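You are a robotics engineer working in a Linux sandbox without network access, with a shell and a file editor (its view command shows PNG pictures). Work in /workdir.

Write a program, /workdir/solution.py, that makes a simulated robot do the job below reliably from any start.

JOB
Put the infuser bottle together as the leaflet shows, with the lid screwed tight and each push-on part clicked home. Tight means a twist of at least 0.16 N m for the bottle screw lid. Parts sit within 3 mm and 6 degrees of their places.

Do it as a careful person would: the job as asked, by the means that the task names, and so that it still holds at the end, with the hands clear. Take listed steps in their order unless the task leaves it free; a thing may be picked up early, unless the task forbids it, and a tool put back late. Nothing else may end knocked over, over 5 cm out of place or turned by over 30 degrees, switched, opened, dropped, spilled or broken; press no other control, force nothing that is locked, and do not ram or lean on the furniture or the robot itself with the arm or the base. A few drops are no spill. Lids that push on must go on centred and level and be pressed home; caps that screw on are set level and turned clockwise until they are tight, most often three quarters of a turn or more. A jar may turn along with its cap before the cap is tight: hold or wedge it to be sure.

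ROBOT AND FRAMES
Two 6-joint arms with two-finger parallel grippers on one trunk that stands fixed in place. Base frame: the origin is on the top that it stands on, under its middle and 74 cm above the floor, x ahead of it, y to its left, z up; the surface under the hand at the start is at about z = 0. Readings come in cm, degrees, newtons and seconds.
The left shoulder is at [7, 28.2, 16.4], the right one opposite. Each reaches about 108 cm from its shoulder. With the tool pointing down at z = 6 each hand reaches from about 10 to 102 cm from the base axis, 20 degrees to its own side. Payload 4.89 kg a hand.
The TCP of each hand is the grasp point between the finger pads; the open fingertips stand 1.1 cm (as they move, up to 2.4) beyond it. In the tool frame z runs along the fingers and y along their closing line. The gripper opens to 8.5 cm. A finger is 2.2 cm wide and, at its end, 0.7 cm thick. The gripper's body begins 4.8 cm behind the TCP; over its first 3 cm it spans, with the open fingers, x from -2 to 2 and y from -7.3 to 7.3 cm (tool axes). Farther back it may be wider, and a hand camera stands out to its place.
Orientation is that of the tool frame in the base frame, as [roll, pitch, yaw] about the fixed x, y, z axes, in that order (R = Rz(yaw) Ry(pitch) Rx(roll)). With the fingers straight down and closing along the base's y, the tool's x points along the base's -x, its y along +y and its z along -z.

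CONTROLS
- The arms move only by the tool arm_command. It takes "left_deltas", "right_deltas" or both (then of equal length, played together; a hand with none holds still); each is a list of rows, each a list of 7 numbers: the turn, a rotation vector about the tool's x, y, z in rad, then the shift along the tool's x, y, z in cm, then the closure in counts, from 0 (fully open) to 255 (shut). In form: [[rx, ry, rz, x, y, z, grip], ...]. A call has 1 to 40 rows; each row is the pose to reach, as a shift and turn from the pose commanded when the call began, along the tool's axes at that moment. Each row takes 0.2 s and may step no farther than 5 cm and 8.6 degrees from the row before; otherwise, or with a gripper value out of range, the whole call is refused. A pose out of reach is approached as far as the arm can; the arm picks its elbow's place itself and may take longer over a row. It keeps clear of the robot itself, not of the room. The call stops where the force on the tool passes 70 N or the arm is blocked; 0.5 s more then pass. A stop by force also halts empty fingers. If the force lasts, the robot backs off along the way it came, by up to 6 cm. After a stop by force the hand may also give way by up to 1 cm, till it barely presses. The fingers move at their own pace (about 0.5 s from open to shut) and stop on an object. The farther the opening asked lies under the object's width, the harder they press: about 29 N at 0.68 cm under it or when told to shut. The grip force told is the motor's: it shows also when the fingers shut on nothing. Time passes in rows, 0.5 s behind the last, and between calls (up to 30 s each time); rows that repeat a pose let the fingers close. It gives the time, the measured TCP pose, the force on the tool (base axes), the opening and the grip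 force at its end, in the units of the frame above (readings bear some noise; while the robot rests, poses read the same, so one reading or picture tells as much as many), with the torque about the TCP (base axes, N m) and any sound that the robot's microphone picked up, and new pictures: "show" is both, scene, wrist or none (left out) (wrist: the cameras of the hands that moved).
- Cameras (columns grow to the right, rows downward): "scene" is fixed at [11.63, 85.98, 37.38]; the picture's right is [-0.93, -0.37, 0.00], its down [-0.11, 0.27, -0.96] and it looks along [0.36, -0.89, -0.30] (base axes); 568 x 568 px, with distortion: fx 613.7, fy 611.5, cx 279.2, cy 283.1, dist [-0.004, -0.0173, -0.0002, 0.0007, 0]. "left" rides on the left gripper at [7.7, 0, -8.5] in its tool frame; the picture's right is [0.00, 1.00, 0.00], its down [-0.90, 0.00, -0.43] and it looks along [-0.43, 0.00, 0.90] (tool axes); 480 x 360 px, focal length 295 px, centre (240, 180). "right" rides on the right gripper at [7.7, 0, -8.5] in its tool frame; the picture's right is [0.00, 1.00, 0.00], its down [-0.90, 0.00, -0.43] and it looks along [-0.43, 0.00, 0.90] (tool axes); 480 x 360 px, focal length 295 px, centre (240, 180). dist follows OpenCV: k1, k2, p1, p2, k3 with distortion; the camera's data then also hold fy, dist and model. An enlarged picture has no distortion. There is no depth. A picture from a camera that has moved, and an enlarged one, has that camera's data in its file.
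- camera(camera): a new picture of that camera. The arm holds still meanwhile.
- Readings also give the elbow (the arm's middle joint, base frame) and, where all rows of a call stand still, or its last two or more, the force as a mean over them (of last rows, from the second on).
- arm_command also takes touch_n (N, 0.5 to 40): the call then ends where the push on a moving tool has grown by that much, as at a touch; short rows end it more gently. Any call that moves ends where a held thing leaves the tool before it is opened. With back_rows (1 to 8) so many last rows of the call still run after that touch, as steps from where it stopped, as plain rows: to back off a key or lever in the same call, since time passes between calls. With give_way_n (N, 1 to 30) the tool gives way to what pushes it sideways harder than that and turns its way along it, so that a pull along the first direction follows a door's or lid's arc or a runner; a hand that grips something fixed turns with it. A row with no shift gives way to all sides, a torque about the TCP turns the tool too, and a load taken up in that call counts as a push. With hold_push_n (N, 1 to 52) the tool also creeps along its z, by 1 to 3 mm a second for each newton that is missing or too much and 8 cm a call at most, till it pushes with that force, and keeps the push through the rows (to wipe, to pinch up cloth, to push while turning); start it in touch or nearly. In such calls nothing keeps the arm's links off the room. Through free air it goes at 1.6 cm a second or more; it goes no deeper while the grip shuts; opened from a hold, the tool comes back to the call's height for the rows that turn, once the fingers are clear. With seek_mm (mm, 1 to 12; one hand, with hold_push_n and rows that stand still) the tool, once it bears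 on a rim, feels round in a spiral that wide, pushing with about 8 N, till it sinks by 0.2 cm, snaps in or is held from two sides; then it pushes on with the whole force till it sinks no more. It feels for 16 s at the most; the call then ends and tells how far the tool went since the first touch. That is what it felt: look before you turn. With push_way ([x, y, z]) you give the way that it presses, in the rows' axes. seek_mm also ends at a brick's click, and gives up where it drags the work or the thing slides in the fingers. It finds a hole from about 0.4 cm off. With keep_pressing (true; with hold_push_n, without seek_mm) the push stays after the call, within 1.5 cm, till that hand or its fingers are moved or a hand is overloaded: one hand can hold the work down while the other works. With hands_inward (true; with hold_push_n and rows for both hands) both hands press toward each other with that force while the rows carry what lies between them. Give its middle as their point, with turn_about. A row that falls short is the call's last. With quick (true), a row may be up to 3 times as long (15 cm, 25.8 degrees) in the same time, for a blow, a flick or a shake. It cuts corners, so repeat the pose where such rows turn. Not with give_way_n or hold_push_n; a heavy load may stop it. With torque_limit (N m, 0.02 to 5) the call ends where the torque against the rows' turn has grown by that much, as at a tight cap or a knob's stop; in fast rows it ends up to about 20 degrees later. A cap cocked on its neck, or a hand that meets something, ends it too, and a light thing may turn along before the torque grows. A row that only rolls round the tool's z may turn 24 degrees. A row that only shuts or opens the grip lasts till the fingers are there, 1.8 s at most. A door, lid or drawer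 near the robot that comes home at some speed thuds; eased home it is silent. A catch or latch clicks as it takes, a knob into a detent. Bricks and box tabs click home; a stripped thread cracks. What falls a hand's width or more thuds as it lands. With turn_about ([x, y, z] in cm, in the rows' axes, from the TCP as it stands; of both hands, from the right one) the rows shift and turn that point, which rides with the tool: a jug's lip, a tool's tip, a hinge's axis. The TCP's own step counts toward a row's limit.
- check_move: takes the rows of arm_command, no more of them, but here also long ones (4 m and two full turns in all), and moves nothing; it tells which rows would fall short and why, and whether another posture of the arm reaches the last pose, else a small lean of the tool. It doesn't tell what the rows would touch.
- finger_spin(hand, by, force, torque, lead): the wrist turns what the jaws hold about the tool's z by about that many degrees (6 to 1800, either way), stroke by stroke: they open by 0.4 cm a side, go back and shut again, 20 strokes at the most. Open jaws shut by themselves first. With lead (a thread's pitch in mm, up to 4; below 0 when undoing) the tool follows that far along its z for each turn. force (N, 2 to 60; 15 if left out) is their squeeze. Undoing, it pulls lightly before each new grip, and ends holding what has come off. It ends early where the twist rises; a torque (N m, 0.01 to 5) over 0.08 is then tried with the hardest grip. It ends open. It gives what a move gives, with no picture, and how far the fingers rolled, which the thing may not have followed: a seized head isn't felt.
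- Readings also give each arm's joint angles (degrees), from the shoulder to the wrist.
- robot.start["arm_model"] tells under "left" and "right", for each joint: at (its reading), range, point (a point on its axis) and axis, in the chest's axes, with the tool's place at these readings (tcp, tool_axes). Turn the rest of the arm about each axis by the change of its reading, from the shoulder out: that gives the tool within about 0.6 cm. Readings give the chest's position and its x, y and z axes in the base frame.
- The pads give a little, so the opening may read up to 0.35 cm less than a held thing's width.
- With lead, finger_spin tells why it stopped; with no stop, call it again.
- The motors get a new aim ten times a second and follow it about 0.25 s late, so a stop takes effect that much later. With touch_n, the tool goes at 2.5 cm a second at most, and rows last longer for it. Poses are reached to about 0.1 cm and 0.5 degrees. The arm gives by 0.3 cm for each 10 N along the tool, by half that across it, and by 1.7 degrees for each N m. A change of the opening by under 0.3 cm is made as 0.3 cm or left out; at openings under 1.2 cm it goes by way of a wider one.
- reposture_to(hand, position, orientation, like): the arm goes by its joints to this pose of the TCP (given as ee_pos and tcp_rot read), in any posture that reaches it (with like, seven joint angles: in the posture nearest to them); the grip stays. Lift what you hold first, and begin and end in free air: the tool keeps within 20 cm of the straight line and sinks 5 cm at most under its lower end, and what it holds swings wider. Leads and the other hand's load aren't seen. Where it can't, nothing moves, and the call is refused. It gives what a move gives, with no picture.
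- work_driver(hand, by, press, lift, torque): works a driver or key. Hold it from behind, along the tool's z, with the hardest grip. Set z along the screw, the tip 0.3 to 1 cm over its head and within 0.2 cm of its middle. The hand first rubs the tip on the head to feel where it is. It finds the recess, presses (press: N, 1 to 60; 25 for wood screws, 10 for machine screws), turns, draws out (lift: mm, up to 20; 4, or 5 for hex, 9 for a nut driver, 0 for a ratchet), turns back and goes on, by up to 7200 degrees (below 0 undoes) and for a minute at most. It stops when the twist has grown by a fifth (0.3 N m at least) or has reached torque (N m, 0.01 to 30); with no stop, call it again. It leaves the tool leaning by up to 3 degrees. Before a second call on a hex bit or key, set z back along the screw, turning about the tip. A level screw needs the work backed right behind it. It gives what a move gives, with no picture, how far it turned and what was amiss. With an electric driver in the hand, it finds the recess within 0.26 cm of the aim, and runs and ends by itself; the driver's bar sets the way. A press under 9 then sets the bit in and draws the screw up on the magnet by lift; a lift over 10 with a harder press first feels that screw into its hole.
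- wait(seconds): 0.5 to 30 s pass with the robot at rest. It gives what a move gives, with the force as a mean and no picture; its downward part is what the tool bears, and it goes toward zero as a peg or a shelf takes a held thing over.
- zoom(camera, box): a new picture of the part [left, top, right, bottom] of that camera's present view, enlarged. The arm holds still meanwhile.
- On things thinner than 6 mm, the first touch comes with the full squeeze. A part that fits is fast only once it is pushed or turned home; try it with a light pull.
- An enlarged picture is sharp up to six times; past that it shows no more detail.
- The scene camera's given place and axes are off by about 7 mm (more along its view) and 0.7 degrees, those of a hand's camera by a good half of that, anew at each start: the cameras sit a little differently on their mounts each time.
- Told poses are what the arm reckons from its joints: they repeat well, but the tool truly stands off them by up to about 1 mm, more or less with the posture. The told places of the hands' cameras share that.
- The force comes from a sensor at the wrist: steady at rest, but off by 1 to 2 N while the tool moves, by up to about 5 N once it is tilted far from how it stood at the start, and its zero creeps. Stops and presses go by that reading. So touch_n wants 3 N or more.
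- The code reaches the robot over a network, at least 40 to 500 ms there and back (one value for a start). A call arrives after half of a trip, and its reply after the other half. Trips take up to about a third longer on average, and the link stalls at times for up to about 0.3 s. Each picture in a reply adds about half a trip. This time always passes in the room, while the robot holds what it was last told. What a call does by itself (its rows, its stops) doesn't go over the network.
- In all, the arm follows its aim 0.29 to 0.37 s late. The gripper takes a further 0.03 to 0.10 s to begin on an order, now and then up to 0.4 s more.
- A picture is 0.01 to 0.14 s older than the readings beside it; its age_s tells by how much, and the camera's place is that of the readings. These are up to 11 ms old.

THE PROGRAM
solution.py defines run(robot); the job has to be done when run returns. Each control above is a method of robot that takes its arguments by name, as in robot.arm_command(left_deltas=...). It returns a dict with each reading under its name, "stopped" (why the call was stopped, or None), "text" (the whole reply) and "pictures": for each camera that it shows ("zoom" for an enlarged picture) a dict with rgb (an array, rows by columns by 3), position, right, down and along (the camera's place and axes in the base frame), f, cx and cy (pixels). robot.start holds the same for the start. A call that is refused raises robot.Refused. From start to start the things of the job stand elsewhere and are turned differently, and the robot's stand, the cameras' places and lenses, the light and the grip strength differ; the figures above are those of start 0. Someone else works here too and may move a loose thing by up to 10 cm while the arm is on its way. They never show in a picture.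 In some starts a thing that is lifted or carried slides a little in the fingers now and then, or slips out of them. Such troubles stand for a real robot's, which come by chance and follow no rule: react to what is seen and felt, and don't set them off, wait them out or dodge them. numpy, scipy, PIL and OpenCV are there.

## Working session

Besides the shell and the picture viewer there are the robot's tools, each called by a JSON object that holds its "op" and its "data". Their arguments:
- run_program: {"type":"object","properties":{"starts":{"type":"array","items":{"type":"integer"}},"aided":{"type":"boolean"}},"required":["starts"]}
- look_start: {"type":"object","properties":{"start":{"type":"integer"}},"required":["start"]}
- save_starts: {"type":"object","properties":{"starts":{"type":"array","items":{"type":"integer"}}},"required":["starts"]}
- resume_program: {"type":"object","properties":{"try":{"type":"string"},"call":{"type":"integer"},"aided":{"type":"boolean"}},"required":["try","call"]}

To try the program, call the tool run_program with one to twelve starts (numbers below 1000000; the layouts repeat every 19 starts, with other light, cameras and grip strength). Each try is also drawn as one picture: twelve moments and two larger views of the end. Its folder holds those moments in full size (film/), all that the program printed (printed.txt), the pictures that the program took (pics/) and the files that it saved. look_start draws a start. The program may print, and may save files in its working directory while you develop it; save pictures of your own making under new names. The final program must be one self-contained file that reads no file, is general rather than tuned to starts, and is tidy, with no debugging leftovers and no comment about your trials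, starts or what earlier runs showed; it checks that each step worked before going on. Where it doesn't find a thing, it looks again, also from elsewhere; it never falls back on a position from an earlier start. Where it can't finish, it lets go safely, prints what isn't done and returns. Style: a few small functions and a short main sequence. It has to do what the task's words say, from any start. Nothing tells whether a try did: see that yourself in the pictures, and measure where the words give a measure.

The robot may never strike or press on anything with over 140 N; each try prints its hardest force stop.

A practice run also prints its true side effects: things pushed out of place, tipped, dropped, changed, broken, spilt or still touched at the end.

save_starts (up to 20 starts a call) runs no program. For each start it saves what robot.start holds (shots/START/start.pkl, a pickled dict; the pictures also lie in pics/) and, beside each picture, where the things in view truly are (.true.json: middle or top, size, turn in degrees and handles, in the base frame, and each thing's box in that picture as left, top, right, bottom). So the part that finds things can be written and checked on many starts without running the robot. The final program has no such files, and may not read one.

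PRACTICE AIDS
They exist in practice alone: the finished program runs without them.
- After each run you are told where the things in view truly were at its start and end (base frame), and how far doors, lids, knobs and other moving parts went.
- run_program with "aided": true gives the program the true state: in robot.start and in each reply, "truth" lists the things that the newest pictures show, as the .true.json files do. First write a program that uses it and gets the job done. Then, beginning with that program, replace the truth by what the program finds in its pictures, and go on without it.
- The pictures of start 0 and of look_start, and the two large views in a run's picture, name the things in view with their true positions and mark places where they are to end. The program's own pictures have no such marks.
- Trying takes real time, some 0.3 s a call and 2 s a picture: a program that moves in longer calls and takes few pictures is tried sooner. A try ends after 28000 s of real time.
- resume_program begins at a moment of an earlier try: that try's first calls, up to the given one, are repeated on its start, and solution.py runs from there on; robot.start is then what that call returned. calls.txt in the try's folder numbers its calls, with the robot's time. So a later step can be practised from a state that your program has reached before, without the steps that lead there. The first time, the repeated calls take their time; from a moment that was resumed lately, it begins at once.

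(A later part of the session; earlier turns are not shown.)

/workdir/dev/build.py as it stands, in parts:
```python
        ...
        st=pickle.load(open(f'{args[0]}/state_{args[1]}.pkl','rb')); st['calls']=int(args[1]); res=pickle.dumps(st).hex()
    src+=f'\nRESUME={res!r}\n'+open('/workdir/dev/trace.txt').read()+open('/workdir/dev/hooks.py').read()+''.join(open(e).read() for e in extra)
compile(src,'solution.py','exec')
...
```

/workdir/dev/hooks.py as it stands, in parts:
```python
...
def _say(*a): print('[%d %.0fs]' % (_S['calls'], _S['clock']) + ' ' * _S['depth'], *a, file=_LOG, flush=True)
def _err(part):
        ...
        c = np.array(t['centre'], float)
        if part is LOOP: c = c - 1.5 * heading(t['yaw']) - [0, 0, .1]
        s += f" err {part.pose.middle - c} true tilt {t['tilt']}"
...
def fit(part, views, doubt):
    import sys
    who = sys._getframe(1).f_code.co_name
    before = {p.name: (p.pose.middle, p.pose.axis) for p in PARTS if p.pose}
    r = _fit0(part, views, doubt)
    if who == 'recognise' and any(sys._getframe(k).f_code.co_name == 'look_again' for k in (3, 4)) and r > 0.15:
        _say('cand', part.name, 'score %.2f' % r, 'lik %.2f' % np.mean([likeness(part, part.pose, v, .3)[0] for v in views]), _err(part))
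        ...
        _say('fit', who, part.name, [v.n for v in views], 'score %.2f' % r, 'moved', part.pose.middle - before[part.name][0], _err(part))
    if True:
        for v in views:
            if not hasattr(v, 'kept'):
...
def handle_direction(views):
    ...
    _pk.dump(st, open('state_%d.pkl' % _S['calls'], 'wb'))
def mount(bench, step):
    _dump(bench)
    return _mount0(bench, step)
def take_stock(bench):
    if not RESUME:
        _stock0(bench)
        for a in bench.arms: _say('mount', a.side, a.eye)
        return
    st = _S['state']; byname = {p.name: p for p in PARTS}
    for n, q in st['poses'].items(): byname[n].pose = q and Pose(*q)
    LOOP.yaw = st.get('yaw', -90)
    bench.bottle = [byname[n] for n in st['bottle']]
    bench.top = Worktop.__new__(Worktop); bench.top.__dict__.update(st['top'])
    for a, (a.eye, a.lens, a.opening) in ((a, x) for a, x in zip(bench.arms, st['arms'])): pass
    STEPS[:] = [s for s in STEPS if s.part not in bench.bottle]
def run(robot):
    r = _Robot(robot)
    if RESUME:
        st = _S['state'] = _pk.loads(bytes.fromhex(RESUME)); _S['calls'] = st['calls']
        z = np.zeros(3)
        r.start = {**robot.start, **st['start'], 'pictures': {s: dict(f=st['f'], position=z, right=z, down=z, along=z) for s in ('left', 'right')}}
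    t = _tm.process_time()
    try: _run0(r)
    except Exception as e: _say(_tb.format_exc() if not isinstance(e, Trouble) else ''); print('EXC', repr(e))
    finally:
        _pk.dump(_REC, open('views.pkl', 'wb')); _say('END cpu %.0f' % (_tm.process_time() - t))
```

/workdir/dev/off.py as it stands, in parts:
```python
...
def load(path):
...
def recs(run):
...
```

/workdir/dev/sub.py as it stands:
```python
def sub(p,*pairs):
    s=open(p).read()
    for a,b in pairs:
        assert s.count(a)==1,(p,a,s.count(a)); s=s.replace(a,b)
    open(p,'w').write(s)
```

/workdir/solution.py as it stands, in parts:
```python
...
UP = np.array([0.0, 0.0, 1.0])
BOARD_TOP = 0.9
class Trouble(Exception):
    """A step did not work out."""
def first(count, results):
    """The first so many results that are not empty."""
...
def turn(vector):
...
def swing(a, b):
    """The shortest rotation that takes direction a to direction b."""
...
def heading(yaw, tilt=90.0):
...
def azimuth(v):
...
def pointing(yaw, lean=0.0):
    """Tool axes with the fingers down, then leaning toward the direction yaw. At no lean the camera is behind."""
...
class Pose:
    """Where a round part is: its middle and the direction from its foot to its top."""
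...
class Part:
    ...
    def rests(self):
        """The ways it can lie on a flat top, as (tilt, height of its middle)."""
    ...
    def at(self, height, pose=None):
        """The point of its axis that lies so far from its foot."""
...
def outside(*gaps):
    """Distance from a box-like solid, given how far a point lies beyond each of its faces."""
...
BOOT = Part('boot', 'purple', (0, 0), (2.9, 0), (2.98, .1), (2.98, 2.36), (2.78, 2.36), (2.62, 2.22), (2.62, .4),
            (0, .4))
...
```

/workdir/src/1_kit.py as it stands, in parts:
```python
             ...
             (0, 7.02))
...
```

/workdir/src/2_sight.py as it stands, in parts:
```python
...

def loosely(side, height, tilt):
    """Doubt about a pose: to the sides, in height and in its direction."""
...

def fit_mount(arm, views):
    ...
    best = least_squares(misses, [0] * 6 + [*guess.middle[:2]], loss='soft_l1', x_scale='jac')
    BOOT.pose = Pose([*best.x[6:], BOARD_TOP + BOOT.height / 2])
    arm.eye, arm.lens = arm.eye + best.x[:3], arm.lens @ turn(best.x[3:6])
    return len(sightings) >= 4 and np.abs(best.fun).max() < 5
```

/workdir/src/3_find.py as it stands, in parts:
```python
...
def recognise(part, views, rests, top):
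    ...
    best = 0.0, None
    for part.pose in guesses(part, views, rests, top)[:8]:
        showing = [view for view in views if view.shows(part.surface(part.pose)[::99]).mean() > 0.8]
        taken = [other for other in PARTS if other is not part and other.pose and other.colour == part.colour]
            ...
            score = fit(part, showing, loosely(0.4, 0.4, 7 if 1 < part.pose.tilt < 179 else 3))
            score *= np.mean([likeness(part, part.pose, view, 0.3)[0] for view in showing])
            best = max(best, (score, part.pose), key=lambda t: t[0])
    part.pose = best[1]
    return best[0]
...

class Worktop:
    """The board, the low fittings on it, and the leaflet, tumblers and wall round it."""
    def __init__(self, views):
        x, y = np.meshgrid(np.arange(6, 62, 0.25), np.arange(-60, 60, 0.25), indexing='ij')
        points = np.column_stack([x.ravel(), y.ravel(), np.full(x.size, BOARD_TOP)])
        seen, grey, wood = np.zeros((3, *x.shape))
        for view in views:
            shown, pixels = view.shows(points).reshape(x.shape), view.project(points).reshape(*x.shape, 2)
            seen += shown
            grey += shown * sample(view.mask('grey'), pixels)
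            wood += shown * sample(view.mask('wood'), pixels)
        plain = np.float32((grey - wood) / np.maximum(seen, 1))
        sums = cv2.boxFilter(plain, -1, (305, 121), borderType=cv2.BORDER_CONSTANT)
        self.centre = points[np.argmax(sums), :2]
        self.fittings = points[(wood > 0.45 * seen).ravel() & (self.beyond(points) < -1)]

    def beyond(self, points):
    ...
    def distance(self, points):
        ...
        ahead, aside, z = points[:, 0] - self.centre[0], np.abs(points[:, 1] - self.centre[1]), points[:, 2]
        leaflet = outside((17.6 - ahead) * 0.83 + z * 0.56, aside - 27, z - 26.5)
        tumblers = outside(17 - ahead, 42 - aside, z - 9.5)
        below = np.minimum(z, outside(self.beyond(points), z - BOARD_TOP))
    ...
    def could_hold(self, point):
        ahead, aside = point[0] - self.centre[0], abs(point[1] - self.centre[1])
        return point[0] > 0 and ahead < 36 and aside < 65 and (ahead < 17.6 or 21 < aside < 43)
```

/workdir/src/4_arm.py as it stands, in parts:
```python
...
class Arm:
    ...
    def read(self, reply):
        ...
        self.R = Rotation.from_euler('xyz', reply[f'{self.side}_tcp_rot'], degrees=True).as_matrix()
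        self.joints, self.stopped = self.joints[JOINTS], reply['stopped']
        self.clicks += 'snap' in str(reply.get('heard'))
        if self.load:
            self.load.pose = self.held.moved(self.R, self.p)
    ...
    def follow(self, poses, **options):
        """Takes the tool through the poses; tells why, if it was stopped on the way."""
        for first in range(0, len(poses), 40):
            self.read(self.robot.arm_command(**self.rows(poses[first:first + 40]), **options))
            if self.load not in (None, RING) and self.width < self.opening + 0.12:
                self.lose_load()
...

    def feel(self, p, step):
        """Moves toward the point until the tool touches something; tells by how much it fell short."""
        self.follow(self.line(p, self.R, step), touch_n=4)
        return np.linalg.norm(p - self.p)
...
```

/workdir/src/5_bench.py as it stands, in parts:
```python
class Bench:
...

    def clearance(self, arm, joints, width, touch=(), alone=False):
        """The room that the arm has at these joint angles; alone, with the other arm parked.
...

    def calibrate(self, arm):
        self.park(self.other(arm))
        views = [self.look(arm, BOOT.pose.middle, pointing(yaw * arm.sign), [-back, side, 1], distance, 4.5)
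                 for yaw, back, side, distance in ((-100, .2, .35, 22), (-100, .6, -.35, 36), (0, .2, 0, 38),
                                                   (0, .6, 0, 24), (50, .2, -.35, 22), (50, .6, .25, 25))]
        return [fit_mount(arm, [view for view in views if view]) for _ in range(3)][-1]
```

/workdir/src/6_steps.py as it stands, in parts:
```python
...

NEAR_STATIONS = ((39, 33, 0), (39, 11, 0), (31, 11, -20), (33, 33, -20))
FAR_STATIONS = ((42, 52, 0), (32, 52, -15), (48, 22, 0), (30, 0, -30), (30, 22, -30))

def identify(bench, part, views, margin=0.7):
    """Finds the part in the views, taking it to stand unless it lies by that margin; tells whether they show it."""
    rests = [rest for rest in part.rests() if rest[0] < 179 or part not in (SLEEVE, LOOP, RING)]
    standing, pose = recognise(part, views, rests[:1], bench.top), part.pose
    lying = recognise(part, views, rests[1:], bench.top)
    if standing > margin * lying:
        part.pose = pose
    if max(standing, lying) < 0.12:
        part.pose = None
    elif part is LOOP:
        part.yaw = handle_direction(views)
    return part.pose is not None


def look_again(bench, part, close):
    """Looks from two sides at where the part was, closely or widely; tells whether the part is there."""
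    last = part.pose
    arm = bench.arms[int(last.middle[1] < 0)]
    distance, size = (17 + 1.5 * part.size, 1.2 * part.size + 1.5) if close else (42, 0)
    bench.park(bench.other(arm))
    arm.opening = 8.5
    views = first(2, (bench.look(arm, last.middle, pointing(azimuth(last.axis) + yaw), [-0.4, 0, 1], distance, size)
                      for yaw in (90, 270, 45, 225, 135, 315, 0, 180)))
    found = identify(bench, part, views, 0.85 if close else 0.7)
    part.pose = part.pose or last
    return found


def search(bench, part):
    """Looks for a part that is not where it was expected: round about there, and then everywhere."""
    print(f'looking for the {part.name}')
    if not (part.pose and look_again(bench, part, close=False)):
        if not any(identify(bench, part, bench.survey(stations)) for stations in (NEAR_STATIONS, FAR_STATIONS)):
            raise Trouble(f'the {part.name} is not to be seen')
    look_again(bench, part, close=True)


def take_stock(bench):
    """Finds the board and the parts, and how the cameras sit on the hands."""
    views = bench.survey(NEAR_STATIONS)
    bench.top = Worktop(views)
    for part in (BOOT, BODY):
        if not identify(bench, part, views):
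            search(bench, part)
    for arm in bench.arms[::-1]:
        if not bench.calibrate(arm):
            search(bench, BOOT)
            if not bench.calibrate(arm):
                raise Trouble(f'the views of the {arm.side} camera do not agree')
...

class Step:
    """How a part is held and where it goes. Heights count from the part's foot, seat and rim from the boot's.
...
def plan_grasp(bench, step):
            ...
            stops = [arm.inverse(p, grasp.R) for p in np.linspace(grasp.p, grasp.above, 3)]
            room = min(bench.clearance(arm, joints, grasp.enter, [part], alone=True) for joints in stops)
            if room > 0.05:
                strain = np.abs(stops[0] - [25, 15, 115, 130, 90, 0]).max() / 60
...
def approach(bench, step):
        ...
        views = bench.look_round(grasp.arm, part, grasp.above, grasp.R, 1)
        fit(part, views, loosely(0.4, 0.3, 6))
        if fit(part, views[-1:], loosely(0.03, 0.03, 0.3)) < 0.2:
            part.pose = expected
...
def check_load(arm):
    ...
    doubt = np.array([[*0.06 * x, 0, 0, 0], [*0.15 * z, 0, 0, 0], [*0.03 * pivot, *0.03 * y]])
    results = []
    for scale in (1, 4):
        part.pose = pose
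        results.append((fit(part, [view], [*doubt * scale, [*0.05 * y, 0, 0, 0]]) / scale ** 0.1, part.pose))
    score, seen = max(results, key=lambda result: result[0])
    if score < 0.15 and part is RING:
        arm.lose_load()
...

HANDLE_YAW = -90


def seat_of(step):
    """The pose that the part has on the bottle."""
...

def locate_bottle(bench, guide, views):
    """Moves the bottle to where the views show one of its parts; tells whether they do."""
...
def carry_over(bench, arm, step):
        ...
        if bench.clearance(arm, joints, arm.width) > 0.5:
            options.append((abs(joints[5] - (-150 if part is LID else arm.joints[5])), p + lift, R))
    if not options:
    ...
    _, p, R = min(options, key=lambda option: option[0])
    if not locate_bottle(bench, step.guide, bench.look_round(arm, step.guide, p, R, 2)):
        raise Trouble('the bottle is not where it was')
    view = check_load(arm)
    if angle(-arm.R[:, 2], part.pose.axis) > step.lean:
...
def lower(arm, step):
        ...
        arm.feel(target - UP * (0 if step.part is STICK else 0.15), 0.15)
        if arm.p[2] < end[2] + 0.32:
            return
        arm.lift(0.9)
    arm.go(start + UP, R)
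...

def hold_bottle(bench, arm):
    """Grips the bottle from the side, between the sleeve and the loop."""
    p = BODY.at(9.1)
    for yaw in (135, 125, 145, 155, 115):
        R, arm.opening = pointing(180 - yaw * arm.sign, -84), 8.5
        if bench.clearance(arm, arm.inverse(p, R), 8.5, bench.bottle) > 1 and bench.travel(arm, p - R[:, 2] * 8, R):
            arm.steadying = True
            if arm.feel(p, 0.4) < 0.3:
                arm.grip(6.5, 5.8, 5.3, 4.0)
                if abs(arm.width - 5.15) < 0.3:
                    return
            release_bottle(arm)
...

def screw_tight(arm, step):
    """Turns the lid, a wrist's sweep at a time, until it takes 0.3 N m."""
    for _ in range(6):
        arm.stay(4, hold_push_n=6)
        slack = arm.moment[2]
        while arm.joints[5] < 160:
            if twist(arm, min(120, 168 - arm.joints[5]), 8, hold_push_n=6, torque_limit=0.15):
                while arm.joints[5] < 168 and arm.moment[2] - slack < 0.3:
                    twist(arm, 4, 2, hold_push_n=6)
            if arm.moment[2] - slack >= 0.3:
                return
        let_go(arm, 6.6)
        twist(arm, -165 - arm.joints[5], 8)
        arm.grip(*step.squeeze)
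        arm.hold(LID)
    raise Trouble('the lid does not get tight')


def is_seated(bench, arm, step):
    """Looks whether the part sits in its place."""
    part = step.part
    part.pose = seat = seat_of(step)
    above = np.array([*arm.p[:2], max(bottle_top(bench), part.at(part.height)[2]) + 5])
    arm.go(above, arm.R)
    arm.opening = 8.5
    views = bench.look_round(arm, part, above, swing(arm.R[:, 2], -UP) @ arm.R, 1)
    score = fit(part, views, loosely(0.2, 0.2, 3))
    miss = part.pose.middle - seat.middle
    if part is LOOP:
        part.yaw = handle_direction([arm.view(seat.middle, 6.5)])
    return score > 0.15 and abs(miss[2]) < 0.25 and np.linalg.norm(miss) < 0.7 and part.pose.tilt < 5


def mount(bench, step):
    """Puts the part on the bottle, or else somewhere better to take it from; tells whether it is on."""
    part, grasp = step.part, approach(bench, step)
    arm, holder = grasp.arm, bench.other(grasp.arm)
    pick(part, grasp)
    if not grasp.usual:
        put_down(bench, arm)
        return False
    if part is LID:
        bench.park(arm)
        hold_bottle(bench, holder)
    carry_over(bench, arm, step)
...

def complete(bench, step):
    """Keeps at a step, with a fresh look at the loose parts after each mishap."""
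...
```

View /tmp/a.png

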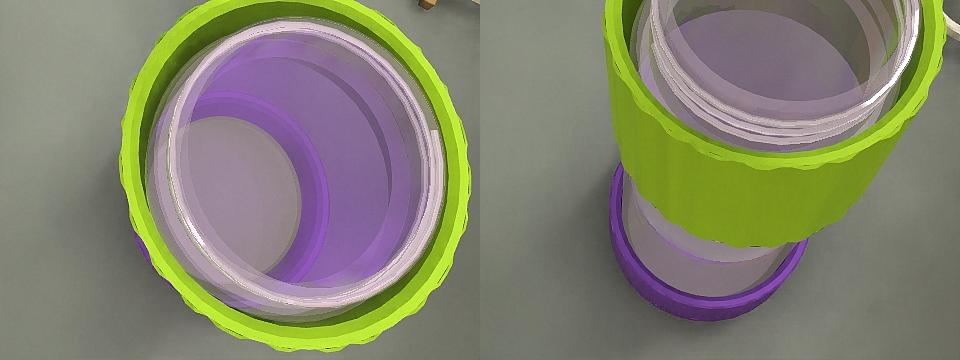

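```bash
cd /workdir && cp -r src /tmp/src_030 && cat > /tmp/e1.py <<'E'
import sys; sys.path.insert(0,'dev')
from sub import sub
sub('src/2_sight.py',
('''def loosely(side, height, tilt):''','''def refit(part, views, *doubts):
    """Fits the part once for each doubt and keeps the best result, with a bias toward the earlier ones."""
    start, results = part.pose, []
    for rank, doubt in enumerate(doubts):
        part.pose = start
        score = fit(part, views, doubt)
        results.append((score * 0.83 ** rank, score, part.pose))
    _, score, part.pose = max(results, key=lambda result: result[0])
    return score


def loosely(side, height, tilt):'''),
('''    BOOT.pose = Pose([*best.x[6:], BOARD_TOP + BOOT.height / 2])
    arm.eye, arm.lens = arm.eye + best.x[:3], arm.lens @ turn(best.x[3:6])
    return len(sightings) >= 4 and np.abs(best.fun).max() < 5
''','''    BOOT.pose = Pose([*best.x[6:], BOARD_TOP + BOOT.height / 2])
    arm.eye, arm.lens = arm.eye + best.x[:3], arm.lens @ turn(best.x[3:6])
    return len(sightings) >= 4 and np.abs(best.fun).max() < 5
'''))
sub('src/3_find.py',
('''    for part.pose in guesses(part, views, rests, top)[:8]:
        showing''','''    for guess in guesses(part, views, rests, top)[:8]:
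        part.pose = guess
        showing'''),
('''            score *= np.mean([likeness(part, part.pose, view, 0.3)[0] for view in showing])
''','''            score *= np.mean([likeness(part, part.pose, view, 0.3)[0] for view in showing])
            score /= 1 + ((part.pose.middle[2] - guess.middle[2]) / 0.8) ** 4
'''),
('''class Worktop:''','''def coverage(views, points, colour):
    """For each point of a grid, the share of the views that show it in which it has this colour."""
    shown = np.array([view.shows(points.reshape(-1, 3)).reshape(points.shape[:2]) for view in views])
    found = np.array([sample(view.mask(colour), view.project(points)) for view in views])
    return (shown * found).sum(axis=0) / np.maximum(shown.sum(axis=0), 1)


class Worktop:'''),
('''        x, y = np.meshgrid(np.arange(6, 62, 0.25), np.arange(-60, 60, 0.25), indexing='ij')
        points = np.column_stack([x.ravel(), y.ravel(), np.full(x.size, BOARD_TOP)])
        seen, grey, wood = np.zeros((3, *x.shape))
        for view in views:
            shown, pixels = view.shows(points).reshape(x.shape), view.project(points).reshape(*x.shape, 2)
            seen += shown
            grey += shown * sample(view.mask('grey'), pixels)
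            wood += shown * sample(view.mask('wood'), pixels)
        plain = np.float32((grey - wood) / np.maximum(seen, 1))
        sums = cv2.boxFilter(plain, -1, (305, 121), borderType=cv2.BORDER_CONSTANT)
        self.centre = points[np.argmax(sums), :2]
        self.fittings = points[(wood > 0.45 * seen).ravel() & (self.beyond(points) < -1)]
''','''        x, y = np.meshgrid(np.arange(6, 62, 0.25), np.arange(-60, 60, 0.25), indexing='ij')
        points = np.dstack([x, y, np.full(x.shape, BOARD_TOP)])
        wood = coverage(views, points, 'wood')
        board = cv2.boxFilter(coverage(views, points, 'grey') - wood, -1, (305, 121), borderType=cv2.BORDER_CONSTANT)
        self.centre = points.reshape(-1, 3)[np.argmax(board), :2]
        self.fittings = points[(wood > 0.45) & (outside(*self.gaps(points)).T < -1)]
        across = points[:1] * [0, 1, 0] + [self.centre[0] + 20.5, 0, 4.3]
        page = coverage(views, across, 'grey') - coverage(views, across, 'wood')
        self.leaflet = y[0, np.argmax(cv2.boxFilter(page, -1, (169, 1), borderType=cv2.BORDER_CONSTANT))]
'''),
('''self.fittings = points[(wood > 0.45) & (outside(*self.gaps(points)).T < -1)]''','''self.fittings = points[(wood > 0.45) & (self.beyond(points).T < -1)]'''),
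('''        leaflet = outside((17.6 - ahead) * 0.83 + z * 0.56, aside - 27, z - 26.5)
''','''        leaflet = outside((17.6 - ahead) * 0.83 + z * 0.56, np.abs(points[:, 1] - self.leaflet) - 22.5, z - 26.5)
'''),
('''        ahead, aside = point[0] - self.centre[0], abs(point[1] - self.centre[1])
        return point[0] > 0 and ahead < 36 and aside < 65 and (ahead < 17.6 or 21 < aside < 43)
''','''        ahead, aside = point[0] - self.centre[0], abs(point[1] - self.centre[1])
        beside_leaflet = abs(point[1] - self.leaflet) > 21 and aside < 43
        return point[0] > 0 and ahead < 36 and aside < 65 and (ahead < 17.6 or beside_leaflet)
'''))
sub('src/4_arm.py',
('''        self.joints, self.stopped = self.joints[JOINTS], reply['stopped']
''','''        self.joints, self.stopped = self.joints[JOINTS], reply['stopped']
        self.roll = -self.sign * self.joints[5]
'''),
('''        for first in range(0, len(poses), 40):
            self.read(self.robot.arm_command(**self.rows(poses[first:first + 40]), **options))
''','''        for start in range(0, len(poses), 40):
            self.read(self.robot.arm_command(**self.rows(poses[start:start + 40]), **options))
'''),
('''    def feel(self, p, step):''','''    def feel(self, p, step, force=4):'''),
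('''touch_n=4)''','''touch_n=force)'''))
sub('src/5_bench.py',
('''    def calibrate(self, arm):
        self.park(self.other(arm))
''','''    def calibrate(self, arm):
        """Finds how the arm's camera sits from views of the boot; tells whether that worked."""
        before = arm.eye, arm.lens, BOOT.pose
        self.park(self.other(arm))
'''),
('''        return [fit_mount(arm, [view for view in views if view]) for _ in range(3)][-1]''',
'''        agreed = [fit_mount(arm, [view for view in views if view]) for _ in range(3)][-1]
        if not agreed:
            arm.eye, arm.lens, BOOT.pose = before
        return agreed'''),
('''    def clearance(self''','''    def nearer(self, point):
        """The arm on the point's side, with the other one out of its way."""
        arm = self.arms[int(point[1] < 0)]
        self.park(self.other(arm))
        return arm

    def clearance(self'''))
s=open('src/6_steps.py').read()
def block(name,new,end=None):
    global s
    i=s.index('def '+name+'('); j=s.index('\n\n\n',i) if '\n\n\n' in s[i:] else len(s)
    s=s[:i]+new.strip('\n')+s[j:]
block('identify','''
def identify(bench, part, views, margin=0.7):
    """Finds the part in the views, taking it to stand unless it lies by that margin; tells whether they show it."""
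    standing, *lying = [rest for rest in part.rests() if rest[0] < 179 or part not in (SLEEVE, LOOP, RING)]
    kinds = [([standing], 1), (lying, margin)]
    if part in (LOOP, STRAINER, RING):
        kinds.append(([(0, standing[1] + RAIL_HEIGHT)], 1))
    results = [(recognise(part, views, rests, bench.top), weight, part.pose) for rests, weight in kinds]
    score, _, pose = max(results, key=lambda result: result[0] * result[1])
    part.pose = pose if score > 0.12 else None
    if part is LOOP and part.pose:
        part.yaw = handle_direction(views)
    return part.pose is not None
''')
block('look_again','''
def look_again(bench, part, close):
    """Looks from two sides at where the part was, closely or widely; tells whether it may still be there."""
    last, arm = part.pose, bench.nearer(part.pose.middle)
    distance, size = (17 + 1.5 * part.size, 1.2 * part.size + 1.5) if close else (42, 0)
    arm.opening = 8.5
    views = first(2, (bench.look(arm, last.middle, pointing(azimuth(last.axis) + yaw), [-0.4, 0, 1], distance, size)
                      for yaw in (90, 270, 45, 225, 135, 315, 0, 180)))
    found = identify(bench, part, views, 0.85 if close else 0.7)
    part.pose = part.pose or last
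    return found or not views
''')
block('search','''
def search(bench, part):
    """Looks for a part round about where it was, and then everywhere; tells whether it was found."""
    if part.pose and look_again(bench, part, close=False) and look_again(bench, part, close=True):
        return True
    for stations in (NEAR_STATIONS, FAR_STATIONS):
        if identify(bench, part, bench.survey(stations)) and look_again(bench, part, close=True):
            return True
    part.pose = None
    return False


def find(bench, part):
    if not search(bench, part):
        raise Trouble(f'the {part.name} is not to be seen')
''')
s=s.replace('''            search(bench, part)
''','''            find(bench, part)
''').replace('''        search(bench, part)
    elif''','''        find(bench, part)
    elif''').replace("            search(bench, BOOT)\n","            find(bench, BOOT)\n")
s=s.replace('''NEAR_STATIONS = (''','''RAIL_HEIGHT = 0.75
NEAR_STATIONS = (''')
s=s.replace('''            room = min(bench.clearance(arm, joints, grasp.enter, [part], alone=True) for joints in stops)
''','''            if part is LOOP and grasp.usual:
                stops.append(arm.inverse(BODY.at(22), turn(UP * np.radians(HANDLE_YAW - part.yaw)) @ grasp.R))
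            room = min(bench.clearance(arm, joints, grasp.enter, [part], alone=True) for joints in stops)
''')
s=s.replace('''HANDLE_YAW = -90


''','\n',1).replace('''class Step:''','''HANDLE_YAW = -90


class Step:''')
s=s.replace('''    results = []
    for scale in (1, 4):
        part.pose = pose
        results.append((fit(part, [view], [*doubt * scale, [*0.05 * y, 0, 0, 0]]) / scale ** 0.1, part.pose))
    score, seen = max(results, key=lambda result: result[0])
''','''    score, seen = refit(part, [view], *([*doubt * scale, [*0.05 * y, 0, 0, 0]] for scale in (1, 4))), part.pose
''')
block('locate_bottle','''
def move_bottle(bench, marker, before):
    """Notes that the bottle stands where this one of its parts was seen, not where that was before."""
    shift, marker.pose = (marker.pose.middle - before.middle) * [1, 1, 0], before
    for part in bench.bottle:
        part.pose = Pose(part.pose.middle + shift)


def locate_bottle(bench, guide, views):
    """Sees exactly where the bottle stands, by one of its parts."""
    before = guide.pose
    refit(guide, views, loosely(0.12, 0.05, 0), loosely(0.4, 0.05, 0))
    if fit(guide, views, loosely(0.06, 0.05, 0)) < 0.2:
        guide.pose = before
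        raise Trouble('the bottle is not where it was')
    move_bottle(bench, guide, before)


def find_bottle(bench, views):
    """Finds the bottle in wide views, if it no longer stands where it stood."""
    marker = [part for part in bench.bottle if part in (BOOT, SLEEVE, LID)][-1]
    before = marker.pose
    stays = max([likeness(marker, before, view, 0.4)[0] for view in views if view.shows(before.middle[None])] + [0])
    if stays > 0.25 or recognise(marker, views, [(0, before.middle[2] - BOARD_TOP)], bench.top) < 0.12:
        marker.pose = before
    move_bottle(bench, marker, before)
''')
s=s.replace("(-150 if part is LID else arm.joints[5])","(150 * arm.sign if part is LID else arm.joints[5])")
s=s.replace('''    if not locate_bottle(bench, step.guide, bench.look_round(arm, step.guide, p, R, 2)):
        raise Trouble('the bottle is not where it was')
''','''    locate_bottle(bench, step.guide, bench.look_round(arm, step.guide, p, R, 2))
''')
s=s.replace('''        if arm.p[2] < end[2] + 0.32:
            return
''','''        if step.part is LID and arm.p[2] > end[2] + 0.32:
            arm.stay(8, hold_push_n=6, seek_mm=3)
        if arm.p[2] < end[2] + 0.32:
            return
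''')
block('press','''
def press(bench, arm, step):
    """Presses on the part's top with the fingertips."""
    top = step.part.at(step.part.height, seat_of(step)) + UP * fingertip(step.press)
    R = swing(arm.R[:, 2], -UP) @ arm.R
    arm.go(np.array([*arm.p[:2], max(top[2], arm.p[2]) + 1.5]), arm.R)
    arm.grip(step.press)
    arm.go(np.array([*top[:2], arm.p[2]]), R)
    arm.feel(top - UP * 0.3, 0.15)
    push(arm, (14, 22, 30, 36) if step.clicks else (8,))


def reach_round(bench, arm, point, lean, spot, way):
    """Leans the open hand toward the bottle, where a way (in, down) takes this spot of the tool to the point."""
    for yaw in (135, 125, 145, 155, 115, 170, 100, 190, 80):
        R = pointing(180 - yaw * arm.sign, -lean)
        p = point - R @ spot
        start = p - R[:, 2] * way[0] + UP * way[1]
        if bench.clearance(arm, arm.inverse(p, R), arm.opening, PARTS[:3]) > 0.5 and bench.travel(arm, start, R):
            return p
    raise Trouble(f'the {arm.side} hand has no room beside the bottle')


def stroke_down(bench, arm, step):
    """Strokes the sleeve down the body with the lower corners of the fingers."""
    arm.grip(step.press)
    top = SLEEVE.at(SLEEVE.height, seat_of(step))
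    arm.feel(reach_round(bench, arm, top, 55, [-1.1, 0, fingertip(step.press)], (0, 11)), 0.5, force=15)
    arm.grip(8.5)
    arm.back_off(7)
''')
block('hold_bottle','''
def hold_bottle(bench, arm):
    """Grips the bottle from the side, between the sleeve and the loop."""
    arm.opening = 8.5
    p = reach_round(bench, arm, BODY.at(9.1), 84, [0, 0, 0], (8, 0))
    arm.steadying = True
    if arm.feel(p, 0.4) < 0.3:
        arm.grip(6.5, 5.8, 5.3, 4.0)
    if abs(arm.width - 5.15) > 0.3:
        raise Trouble('the bottle could not be held')
''')
block('screw_tight','''
def screw_tight(arm, step):
    """Turns the lid, a wrist's sweep at a time and slowly once it is snug, until it takes 0.3 N m."""
    arm.stay(4, hold_push_n=6)
    slack = arm.moment[2]
    for _ in range(40):
        if arm.roll > 164:
            let_go(arm, 6.6)
            twist(arm, -165 - arm.roll, 8)
            arm.grip(*step.squeeze)
            arm.hold(LID)
            arm.stay(4, hold_push_n=6)
        elif arm.stopped or arm.moment[2] - slack > 0.12:
            twist(arm, 4, 2, hold_push_n=6)
        else:
            twist(arm, min(120, 168 - arm.roll), 8, hold_push_n=6, torque_limit=0.15)
        if arm.moment[2] - slack > 0.3:
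            return
    raise Trouble('the lid does not get tight')
''')
block('is_seated','''
def is_seated(bench, arm, step):
    """Looks whether the part sits in its place; it keeps the pose in which it is seen on the bottle."""
    part = step.part
    part.pose = seat = seat_of(step)
    above = np.array([*seat.middle[:2], max(bottle_top(bench), part.at(part.height)[2]) + 6])
    if arm.p[2] < above[2]:
        arm.lift(above[2] - arm.p[2])
    arm.opening = 8.5
    views = bench.look_round(arm, part, above, swing(arm.R[:, 2], -UP) @ arm.R, 1)
    if refit(part, views, loosely(0.2, 0.2, 3), loosely(0.3, 1, 6)) < 0.17:
        part.pose = None
        return False
    miss = part.pose.middle - seat.middle
    return abs(miss[2]) < 0.25 and np.linalg.norm(miss) < 0.7 and part.pose.tilt < 5


def settle(bench, arm, step, home):
    """Tells whether the part is in its place, after pressing it there if it isn't known or seen to be home."""
    for _ in range(2):
        if home and is_seated(bench, arm, step):
            return True
        (stroke_down if step.part is SLEEVE else press)(bench, arm, step)
        home = True
    return is_seated(bench, arm, step)
''')
block('mount','''
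def mount(bench, step):
    """Puts the part on the bottle, or else somewhere better to take it from; tells whether it is on."""
    part, grasp = step.part, approach(bench, step)
    arm = grasp.arm
    pick(part, grasp)
    if not grasp.usual:
        put_down(bench, arm)
        return False
    if part is LID:
        bench.park(arm)
        hold_bottle(bench, bench.other(arm))
    carry_over(bench, arm, step)
    clicks = arm.clicks
    lower(arm, step)
    if part is LID:
        screw_tight(arm, step)
    elif step.clicks and not step.rim and arm.clicks == clicks:
        push(arm, (14, 22))
    let_go(arm, *step.release)
    if not settle(bench, arm, step, home=arm.clicks > clicks or not step.clicks):
        raise Trouble(f'the {part.name} does not sit right')
    free_hands(bench)
    return True
''')
block('complete','''
def recover(bench, step):
    """Frees the hands and looks anew where everything is; tells whether the part has fallen into its place."""
    free_hands(bench)
    views = bench.survey(NEAR_STATIONS)
    find_bottle(bench, views)
    for part in PARTS[len(bench.bottle):]:
        identify(bench, part, views)
    if search(bench, step.part):
        return False
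    arm = bench.nearer(BOOT.pose.middle)
    if not bench.travel(arm, BOOT.at(32), pointing(0)):
        raise Trouble(f'the {arm.side} arm has no clear way to the bottle')
    return settle(bench, arm, step, home=not step.clicks) and step.part is not LID


def complete(bench, step):
    """Keeps at a step until its part is on the bottle."""
    action = mount
    for _ in range(10):
        try:
            if action(bench, step):
                step.part.pose = Pose([*step.part.pose.middle[:2], seat_of(step).middle[2]])
                bench.bottle.append(step.part)
                return
            action = mount
        except Trouble as trouble:
            print(trouble)
            action = recover
    raise Trouble(f'the {step.part.name} could not be fitted')


def withdraw(bench):
    """Lets go of everything and takes both hands away."""
    for action, subject in ((free_hands, bench), *((bench.park, arm) for arm in bench.arms)):
        try:
            action(subject)
        except Trouble as trouble:
            print(trouble)
''')
block('run','''
def run(robot):
    bench = Bench(robot)
    try:
        take_stock(bench)
        for step in STEPS:
            complete(bench, step)
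        print('the bottle is assembled')
    except Trouble as trouble:
        print(f'{trouble}; not done:', ', '.join(part.name for part in PARTS if part not in bench.bottle))
    withdraw(bench)
''')
open('src/6_steps.py','w').write(s.rstrip('\n')+'\n')
sub('src/4_arm.py',
('''            self.read(self.robot.arm_command(**self.rows(poses[start:start + 40]), **options))
''','''            try:
                self.read(self.robot.arm_command(**self.rows(poses[start:start + 40]), **options))
            except self.robot.Refused as refusal:
                raise Trouble(f'a move of the {self.side} arm was refused: {refusal}')
'''))
sub('dev/hooks.py',
("c = c - 1.5 * heading(t['yaw']) - [0, 0, .1]","c = c - 1.5 * heading(t['yaw']) - [0, 0, .1]"),
("    who = sys._getframe(1).f_code.co_name\n","    who = sys._getframe(1).f_code.co_name\n    if who == 'refit': who = sys._getframe(2).f_code.co_name\n"),
("for k in (3, 4))","for k in (3, 4, 5))"),
("    if True:\n","    if who != 'fit_mount':\n"),
)
open('dev/trace.txt','w').write("TRACE='search approach pick put_down carry_over lower press stroke_down hold_bottle screw_tight recover'\nQUIET='identify plan_grasp is_seated mount check_load'\n")
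E
python /tmp/e1.py && grep -n "while" src/*.py; python dev/build.py && python -m pyflakes solution.py 2>/dev/null | head
```

```text
1451 lines
```

```bash
cd /workdir && cat >> dev/sub.py <<'E'
def block(p,name,new):
    s=open(p).read(); i=s.index('\ndef '+name+'(')+1; j=s.index('\n\n\n',i) if '\n\n\n' in s[i:] else len(s.rstrip('\n'))
    open(p,'w').write(s[:i]+new.strip('\n')+s[j:])
E
cat > /tmp/e2.py <<'E'
import sys; sys.path.insert(0,'dev')
from sub import sub,block
P='src/6_steps.py'
sub(P,('PARTS[:3]) > 0.5 and bench.travel(arm, start, R):\n            return p','[*bench.bottle, SLEEVE]) > 0.5:\n            if bench.travel(arm, start, R):\n                return p'),
('''        if arm.moment[2] - slack > 0.3:
            return
    raise Trouble('the lid does not get tight')
''','''        if arm.moment[2] - slack > 0.3:
            if LID.pose.middle[2] < seat_of(step).middle[2] + 0.35:
                return
            break
    arm.read(arm.robot.finger_spin(hand=arm.side, by=-900, force=25, lead=-4))
    arm.grip(*step.squeeze)
    arm.lift(4)
    raise Trouble('the lid does not screw down tight')
'''),
('''    above = np.array([*seat.middle[:2], max(bottle_top(bench), part.at(part.height)[2]) + 6])
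    if arm.p[2] < above[2]:
        arm.lift(above[2] - arm.p[2])
    arm.opening = 8.5
    views = bench.look_round(arm, part, above, swing(arm.R[:, 2], -UP) @ arm.R, 1)
''','''    rise_clear(bench, arm, step)
    arm.opening = 8.5
    views = bench.look_round(arm, part, np.array([*seat.middle[:2], arm.p[2]]), swing(arm.R[:, 2], -UP) @ arm.R, 1)
'''),
('''def is_seated(''','''def rise_clear(bench, arm, step):
    arm.lift(max(bottle_top(bench), BOARD_TOP + step.seat + step.part.height) + 5.5 - arm.p[2])


def is_seated('''),
('''    let_go(arm, *step.release)
    if not settle(bench, arm, step, home=arm.clicks > clicks or not step.clicks):
        raise Trouble(f'the {part.name} does not sit right')
''','''    let_go(arm, *step.release)
    if part is not LID and not settle(bench, arm, step, clicks):
        raise Trouble(f'the {part.name} does not sit right')
    rise_clear(bench, arm, step)
'''),
('''    return settle(bench, arm, step, home=not step.clicks) and step.part is not LID
''','''    seated = settle(bench, arm, step, arm.clicks)
    rise_clear(bench, arm, step)
    return seated
'''),
('''                step.part.pose = Pose([*step.part.pose.middle[:2], seat_of(step).middle[2]])
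''','''                seat = seat_of(step)
                step.part.pose = Pose([*(step.part.pose or seat).middle[:2], seat.middle[2]])
'''))
block(P,'settle','''
def settle(bench, arm, step, clicks):
    """Tells whether the part is home, heard to click or seen in its place, after pressing on it if need be."""
    for presses in range(3):
        if presses:
            (stroke_down if step.part is SLEEVE else press)(bench, arm, step)
        if arm.clicks > clicks or (presses or not step.clicks) and is_seated(bench, arm, step):
            return True
    return False
''')
E
python /tmp/e2.py && python dev/build.py && cat > /tmp/t.py <<'E'
exec(open('dev/off.py').read())
class B: pass
LEAF={1:0,2:4,6:0,8:-6,12:-13,13:-6,9:4,18:-5}
for n in (1,2,6,8,9,12,13,18):
    V,T,arms=load(f'runs/025_start{n}/data.pkl')
    if n==1: print([v.tag for v in V][:12])
    S=[v for v in V if 'survey' in str(v.tag)]
    t=time.time(); b=B(); b.top=Worktop(S); 
    for p in PARTS: p.pose=None
    identify(b,BOOT,S)
    print(n,len(S),b.top.centre,b.top.leaflet,LEAF[n],len(b.top.fittings),BOOT.pose.middle,'%.1fs'%(time.time()-t))
for run in ('030_start1','030_start2','030_start0'):
    R=recs(run); S=[R[k] for k in range(8) if k in R]
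    b=B(); b.top=Worktop(S)
    for p in PARTS: p.pose=None
    identify(b,BOOT,S); print(run,len(S),b.top.centre,b.top.leaflet,BOOT.pose.middle)
    for p in (LOOP,STRAINER,RING): identify(b,p,S); print('  ',p.name,p.pose.middle)
E
python /tmp/t.py
```

```text
1463 lines
['survey', 'survey', 'survey', 'survey', 'survey', 'survey', 'survey', 'survey', 'calib', 'calib', 'calib', 'calib']
1 8 [27.5  -1.25] 0.25 0 526 [23.85 -1.22  1.94] 2.7s
2 8 [27.5   4.25] 4.25 4 548 [23.44  4.01  2.05] 3.2s
6 8 [32.75  4.25] 0.25 0 543 [28.84  4.24  1.54] 3.3s
8 8 [32.5 -6. ] -6.0 -6 548 [28.37 -5.01  2.18] 2.9s
9 8 [27.25  4.25] 4.25 4 531 [23.47  4.07  1.88] 2.8s
12 8 [ 27.75 -11.  ] -12.5 -13 506 [ 23.73 -10.98   2.  ] 2.4s
13 8 [32.5 -6. ] -6.25 -6 525 [28.52 -6.31  1.61] 2.4s
18 8 [27.5  -5.75] -5.0 -5 499 [23.7  -5.48  2.23] 2.4s
030_start1 8 [27.75 -1.25] 0.25 [24.01 -1.2   1.9 ]
   carry loop [18.58 28.67  2.13]
   strainer [ 28.02 -13.25   1.7 ]
   seal ring [ 19.49 -13.2    1.84]
030_start2 8 [27.75  4.  ] 4.25 [23.64  3.99  1.81]
   carry loop [19.25 33.82  1.78]
   strainer [27.38 -7.77  2.21]
   seal ring [19.12 -7.94  2.04]
030_start0 8 [37.5  4. ] 5.25 [33.55  3.63  2.24]
   carry loop [29.09 33.21  2.21]
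   strainer [37.44 -7.61  2.91]
   seal ring [28.96 -7.47  1.37]
```

```bash
cd /workdir && python - <<'E'
import sys; sys.path.insert(0,'dev')
from sub import sub
sub('src/6_steps.py',("        fit(part, views, loosely(0.4, 0.3, 6))\n","        refit(part, views, loosely(0.4, 0.3, 6), loosely(0.6, 0.8, 6))\n"))
E
cat > dev/x_stick.py <<'E'

def _run0(robot):
    bench = Bench(robot); take_stock(bench)
    step = STEPS[4]
    variants = [[2.1, 2.4], [1.9, 2.3], [2.6], [3.6], [1.9, 2.8]]
    prev = None
    for k in range(16):
        grasp = approach(bench, step); arm = grasp.arm
        if prev is not None:
            d = STICK.pose.middle - prev[0]
            _say('RESULT', prev[1], 'off %.2f' % np.hypot(*d[:2]), 'tool xy', (d @ prev[2])[:2], 'tilt %.0f' % STICK.pose.tilt)
        if k == 15 or STICK.pose.tilt > 10: break
        pick(STICK, grasp)
        arm.go(grasp.p + UP * 2.3, grasp.R)
        v = variants[k % 5]; prev = STICK.pose.middle, v, arm.R
        let_go(arm, *v)
        STICK.pose = Pose(STICK.pose.middle - UP * 2.3)
        arm.lift(3)
E
python dev/build.py dev/x_stick.py
```

```text
1481 lines
```

{"op": "run_program", "data": {"starts": [0,12,7,3], "aided": true}}

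```text
start 0: the program ran to its end; ended at 519 s after 435 calls; force stops 0; side effects: none; picture: runs/031_start0/film.png
truly, at the start (base frame, cm): grip sleeve middle [47.1, 25.8, 3.4], turned -168.0 degrees; carry loop middle [29.0, 32.2, 2.0], turned -90.0 degrees; infuser basket middle [37.8, 38.6, 5.8], turned -131.0 degrees; ice stick middle [39.4, 4.9, 4.8], turned 3.0 degrees; seal ring middle [29.0, -8.0, 2.0], turned -90.0 degrees; bottle body middle [45.5, 6.8, 3.5], turned 65.0 degrees; ice stick stopper middle [42.8, -22.3, 1.9], turned -136.0 degrees; strainer middle [37.5, -8.0, 2.6], turned -90.0 degrees; bottle screw lid middle [48.2, -4.0, 3.3], turned -3.0 degrees; drinking spout middle [20.6, -13.9, 1.4], turned 101.0 degrees; spout cap middle [46.1, -17.6, 2.1], turned 38.0 degrees; yellow stock tumbler middle [68.5, 50.5, 4.5], turned 90.0 degrees; bottle leaflet middle [64.4, 5.2, 13.3], turned -89.0 degrees; blue stock tumbler middle [58.5, 57.5, 4.5], turned 90.0 degrees; green stock tumbler middle [67.0, 59.0, 4.5], turned 90.0 degrees; purple stock tumbler middle [68.0, -42.5, 4.5], turned 90.0 degrees
truly, at the end (base frame, cm): grip sleeve middle [47.1, 25.8, 3.4], turned -168.0 degrees; carry loop middle [29.0, 32.2, 2.0], turned -90.0 degrees; infuser basket middle [37.8, 38.6, 5.8], turned -131.0 degrees; ice stick middle [39.8, 5.0, 4.8], turned 15.0 degrees; seal ring middle [29.0, -8.0, 2.0], turned -90.0 degrees; bottle body middle [45.1, 6.9, 3.5], turned 153.0 degrees; ice stick stopper middle [42.8, -22.3, 1.9], turned -136.0 degrees; strainer middle [37.5, -8.0, 2.6], turned -90.0 degrees; bottle screw lid middle [48.2, -4.0, 3.3], turned -3.0 degrees; drinking spout middle [20.6, -13.9, 1.4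], turned 101.0 degrees; spout cap middle [46.1, -17.6, 2.1], turned 38.0 degrees; bottle work board middle [37.5, 4.0, 1.1], turned -90.0 degrees; bottle boot middle [33.5, 4.0, 2.1], turned -90.0 degrees; bottle leaflet middle [64.4, 5.2, 13.3], turned -89.0 degrees; purple stock tumbler middle [68.0, -42.5, 4.5], turned 90.0 degrees; red stock tumbler middle [67.5, -51.0, 4.5], turned 90.0 degrees

start 12: the program ran to its end; ended at 502 s after 468 calls; force stops 0; side effects: none; picture: runs/031_start12/film.png
truly, at the start (base frame, cm): grip sleeve middle [35.7, -22.2, 3.4], turned -47.0 degrees; carry loop middle [19.0, 17.2, 2.0], turned -90.0 degrees; infuser basket middle [29.6, 15.3, 5.8], turned -157.0 degrees; ice stick middle [32.7, -4.5, 4.8], turned 176.0 degrees; seal ring middle [19.0, -23.0, 2.0], turned -90.0 degrees; bottle body middle [38.3, 10.2, 3.5], turned 69.0 degrees; ice stick stopper middle [22.4, -43.2, 1.9], turned -148.0 degrees; strainer middle [27.5, -23.0, 2.6], turned -90.0 degrees; bottle screw lid middle [29.0, -31.9, 3.3], turned 152.0 degrees; spout cap middle [33.4, -12.6, 2.1], turned -16.0 degrees; bottle leaflet middle [54.8, -12.7, 13.3], turned -90.0 degrees; purple stock tumbler middle [58.0, -57.5, 4.5], turned 90.0 degrees; red stock tumbler middle [57.5, -66.0, 4.5], turned 90.0 degrees; bottle work board middle [27.5, -11.0, 1.1], turned -90.0 degrees; bottle boot middle [23.5, -11.0, 2.1], turned -90.0 degrees
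truly, at the end (base frame, cm): grip sleeve middle [35.7, -22.2, 3.4], turned -47.0 degrees; carry loop middle [19.0, 17.2, 2.0], turned -90.0 degrees; infuser basket middle [29.6, 15.3, 5.8], turned -157.0 degrees; ice stick middle [33.0, -4.6, 4.8], turned -180.0 degrees; seal ring middle [19.0, -23.0, 2.0], turned -90.0 degrees; bottle body middle [37.9, 10.4, 3.5], turned 157.0 degrees; ice stick stopper middle [22.4, -43.2, 1.9], turned -148.0 degrees; strainer middle [27.5, -23.0, 2.6], turned -90.0 degrees; bottle screw lid middle [29.0, -31.9, 3.3], turned 152.0 degrees; spout cap middle [33.4, -12.6, 2.1], turned -16.0 degrees; bottle work board middle [27.5, -11.0, 1.1], turned -90.0 degrees; bottle boot middle [23.5, -11.0, 2.1], turned -90.0 degrees; bottle leaflet middle [54.8, -12.7, 13.3], turned -90.0 degrees; purple stock tumbler middle [58.0, -57.5, 4.5], turned 90.0 degrees; red stock tumbler middle [57.5, -66.0, 4.5], turned 90.0 degrees

start 7: the program ran to its end; ended at 561 s after 452 calls; force stops 0; side effects: none; picture: runs/031_start7/film.png
truly, at the start (base frame, cm): grip sleeve middle [25.3, -20.6, 3.4], turned 101.0 degrees; carry loop middle [19.0, 27.2, 2.0], turned -90.0 degrees; infuser basket middle [30.0, 33.2, 5.8], turned -46.0 degrees; ice stick middle [25.2, 20.1, 4.8], turned 103.0 degrees; seal ring middle [19.0, -13.0, 2.0], turned -90.0 degrees; bottle body middle [38.3, 4.9, 3.5], turned 92.0 degrees; ice stick stopper middle [31.2, -38.6, 1.9], turned 67.0 degrees; strainer middle [27.5, -13.0, 2.6], turned -90.0 degrees; bottle screw lid middle [34.7, -11.2, 3.3], turned 167.0 degrees; drinking spout middle [13.0, -8.4, 2.3], turned 173.0 degrees; spout cap middle [34.0, -23.1, 2.1],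 turned -131.0 degrees; bottle leaflet middle [54.8, -1.0, 13.3], turned -90.0 degrees; purple stock tumbler middle [58.0, -47.5, 4.5], turned 90.0 degrees; red stock tumbler middle [57.5, -56.0, 4.5], turned 90.0 degrees; bottle work board middle [27.5, -1.0, 1.1], turned -90.0 degrees; bottle boot middle [23.5, -1.0, 2.1], turned -90.0 degrees
truly, at the end (base frame, cm): grip sleeve middle [25.3, -20.6, 3.4], turned 101.0 degrees; carry loop middle [19.0, 27.2, 2.0], turned -90.0 degrees; infuser basket middle [30.0, 33.2, 5.8], turned -46.0 degrees; ice stick middle [25.1, 20.1, 4.8], turned 106.0 degrees; bottle body middle [38.6, 4.6, 3.5], turned -53.0 degrees; ice stick stopper middle [31.2, -38.6, 1.9], turned 67.0 degrees; strainer middle [27.5, -13.0, 2.6], turned -90.0 degrees; bottle screw lid middle [34.7, -11.2, 3.3], turned 167.0 degrees; spout cap middle [34.0, -23.1, 2.1], turned -131.0 degrees; bottle work board middle [27.5, -1.0, 1.1], turned -90.0 degrees; bottle leaflet middle [54.8, -1.0, 13.3], turned -90.0 degrees

start 3: the program ran to its end; ended at 552 s after 454 calls; force stops 0; side effects: none; picture: runs/031_start3/film.png
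truly, at the start (base frame, cm): grip sleeve middle [20.6, -0.3, 3.4], turned 175.0 degrees; carry loop middle [19.0, 17.2, 2.0], turned -90.0 degrees; infuser basket middle [34.6, 24.3, 5.8], turned -124.0 degrees; ice stick middle [35.5, -10.8, 4.8], turned -114.0 degrees; seal ring middle [19.0, -23.0, 2.0], turned -90.0 degrees; bottle body middle [34.0, 5.3, 3.5], turned 0.0 degrees; ice stick stopper middle [35.4, -37.0, 1.9], turned 18.0 degrees; strainer middle [27.5, -23.0, 2.6], turned -90.0 degrees; bottle screw lid middle [38.6, -20.3, 3.3], turned -180.0 degrees; drinking spout middle [12.7, -23.1, 2.3], turned 66.0 degrees; spout cap middle [32.4, -30.3, 2.1], turned 125.0 degrees; bottle leaflet middle [54.3, -7.2, 13.3], turned -91.0 degrees; purple stock tumbler middle [58.0, -57.5, 4.5], turned 90.0 degrees; red stock tumbler middle [57.5, -66.0, 4.5], turned 90.0 degrees; bottle work board middle [27.5, -11.0, 1.1], turned -90.0 degrees; bottle boot middle [23.5, -11.0, 2.1], turned -90.0 degrees
truly, at the end (base frame, cm): grip sleeve middle [20.6, -0.3, 3.4], turned 175.0 degrees; carry loop middle [19.0, 17.2, 2.0], turned -90.0 degrees; infuser basket middle [34.6, 24.3, 5.8], turned -124.0 degrees; ice stick middle [35.5, -10.8, 4.8], turned -117.0 degrees; seal ring middle [19.0, -23.0, 2.0], turned -90.0 degrees; bottle body middle [34.0, 4.9, 3.5], turned -90.0 degrees; ice stick stopper middle [35.4, -37.0, 1.9], turned 18.0 degrees; strainer middle [27.5, -23.0, 2.6], turned -90.0 degrees; bottle screw lid middle [38.6, -20.3, 3.3], turned -180.0 degrees; drinking spout middle [12.7, -23.1, 2.3], turned 66.0 degrees; spout cap middle [32.4, -30.3, 2.1], turned 125.0 degrees; bottle work board middle [27.5, -11.0, 1.1], turned -90.0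 degrees; bottle boot middle [23.5, -11.0, 2.1], turned -90.0 degrees; bottle leaflet middle [54.3, -7.2, 13.3], turned -91.0 degrees; blue stock tumbler middle [48.5, 42.5, 4.5], turned 90.0 degrees; green stock tumbler middle [57.0, 44.0, 4.5], turned 90.0 degrees
```

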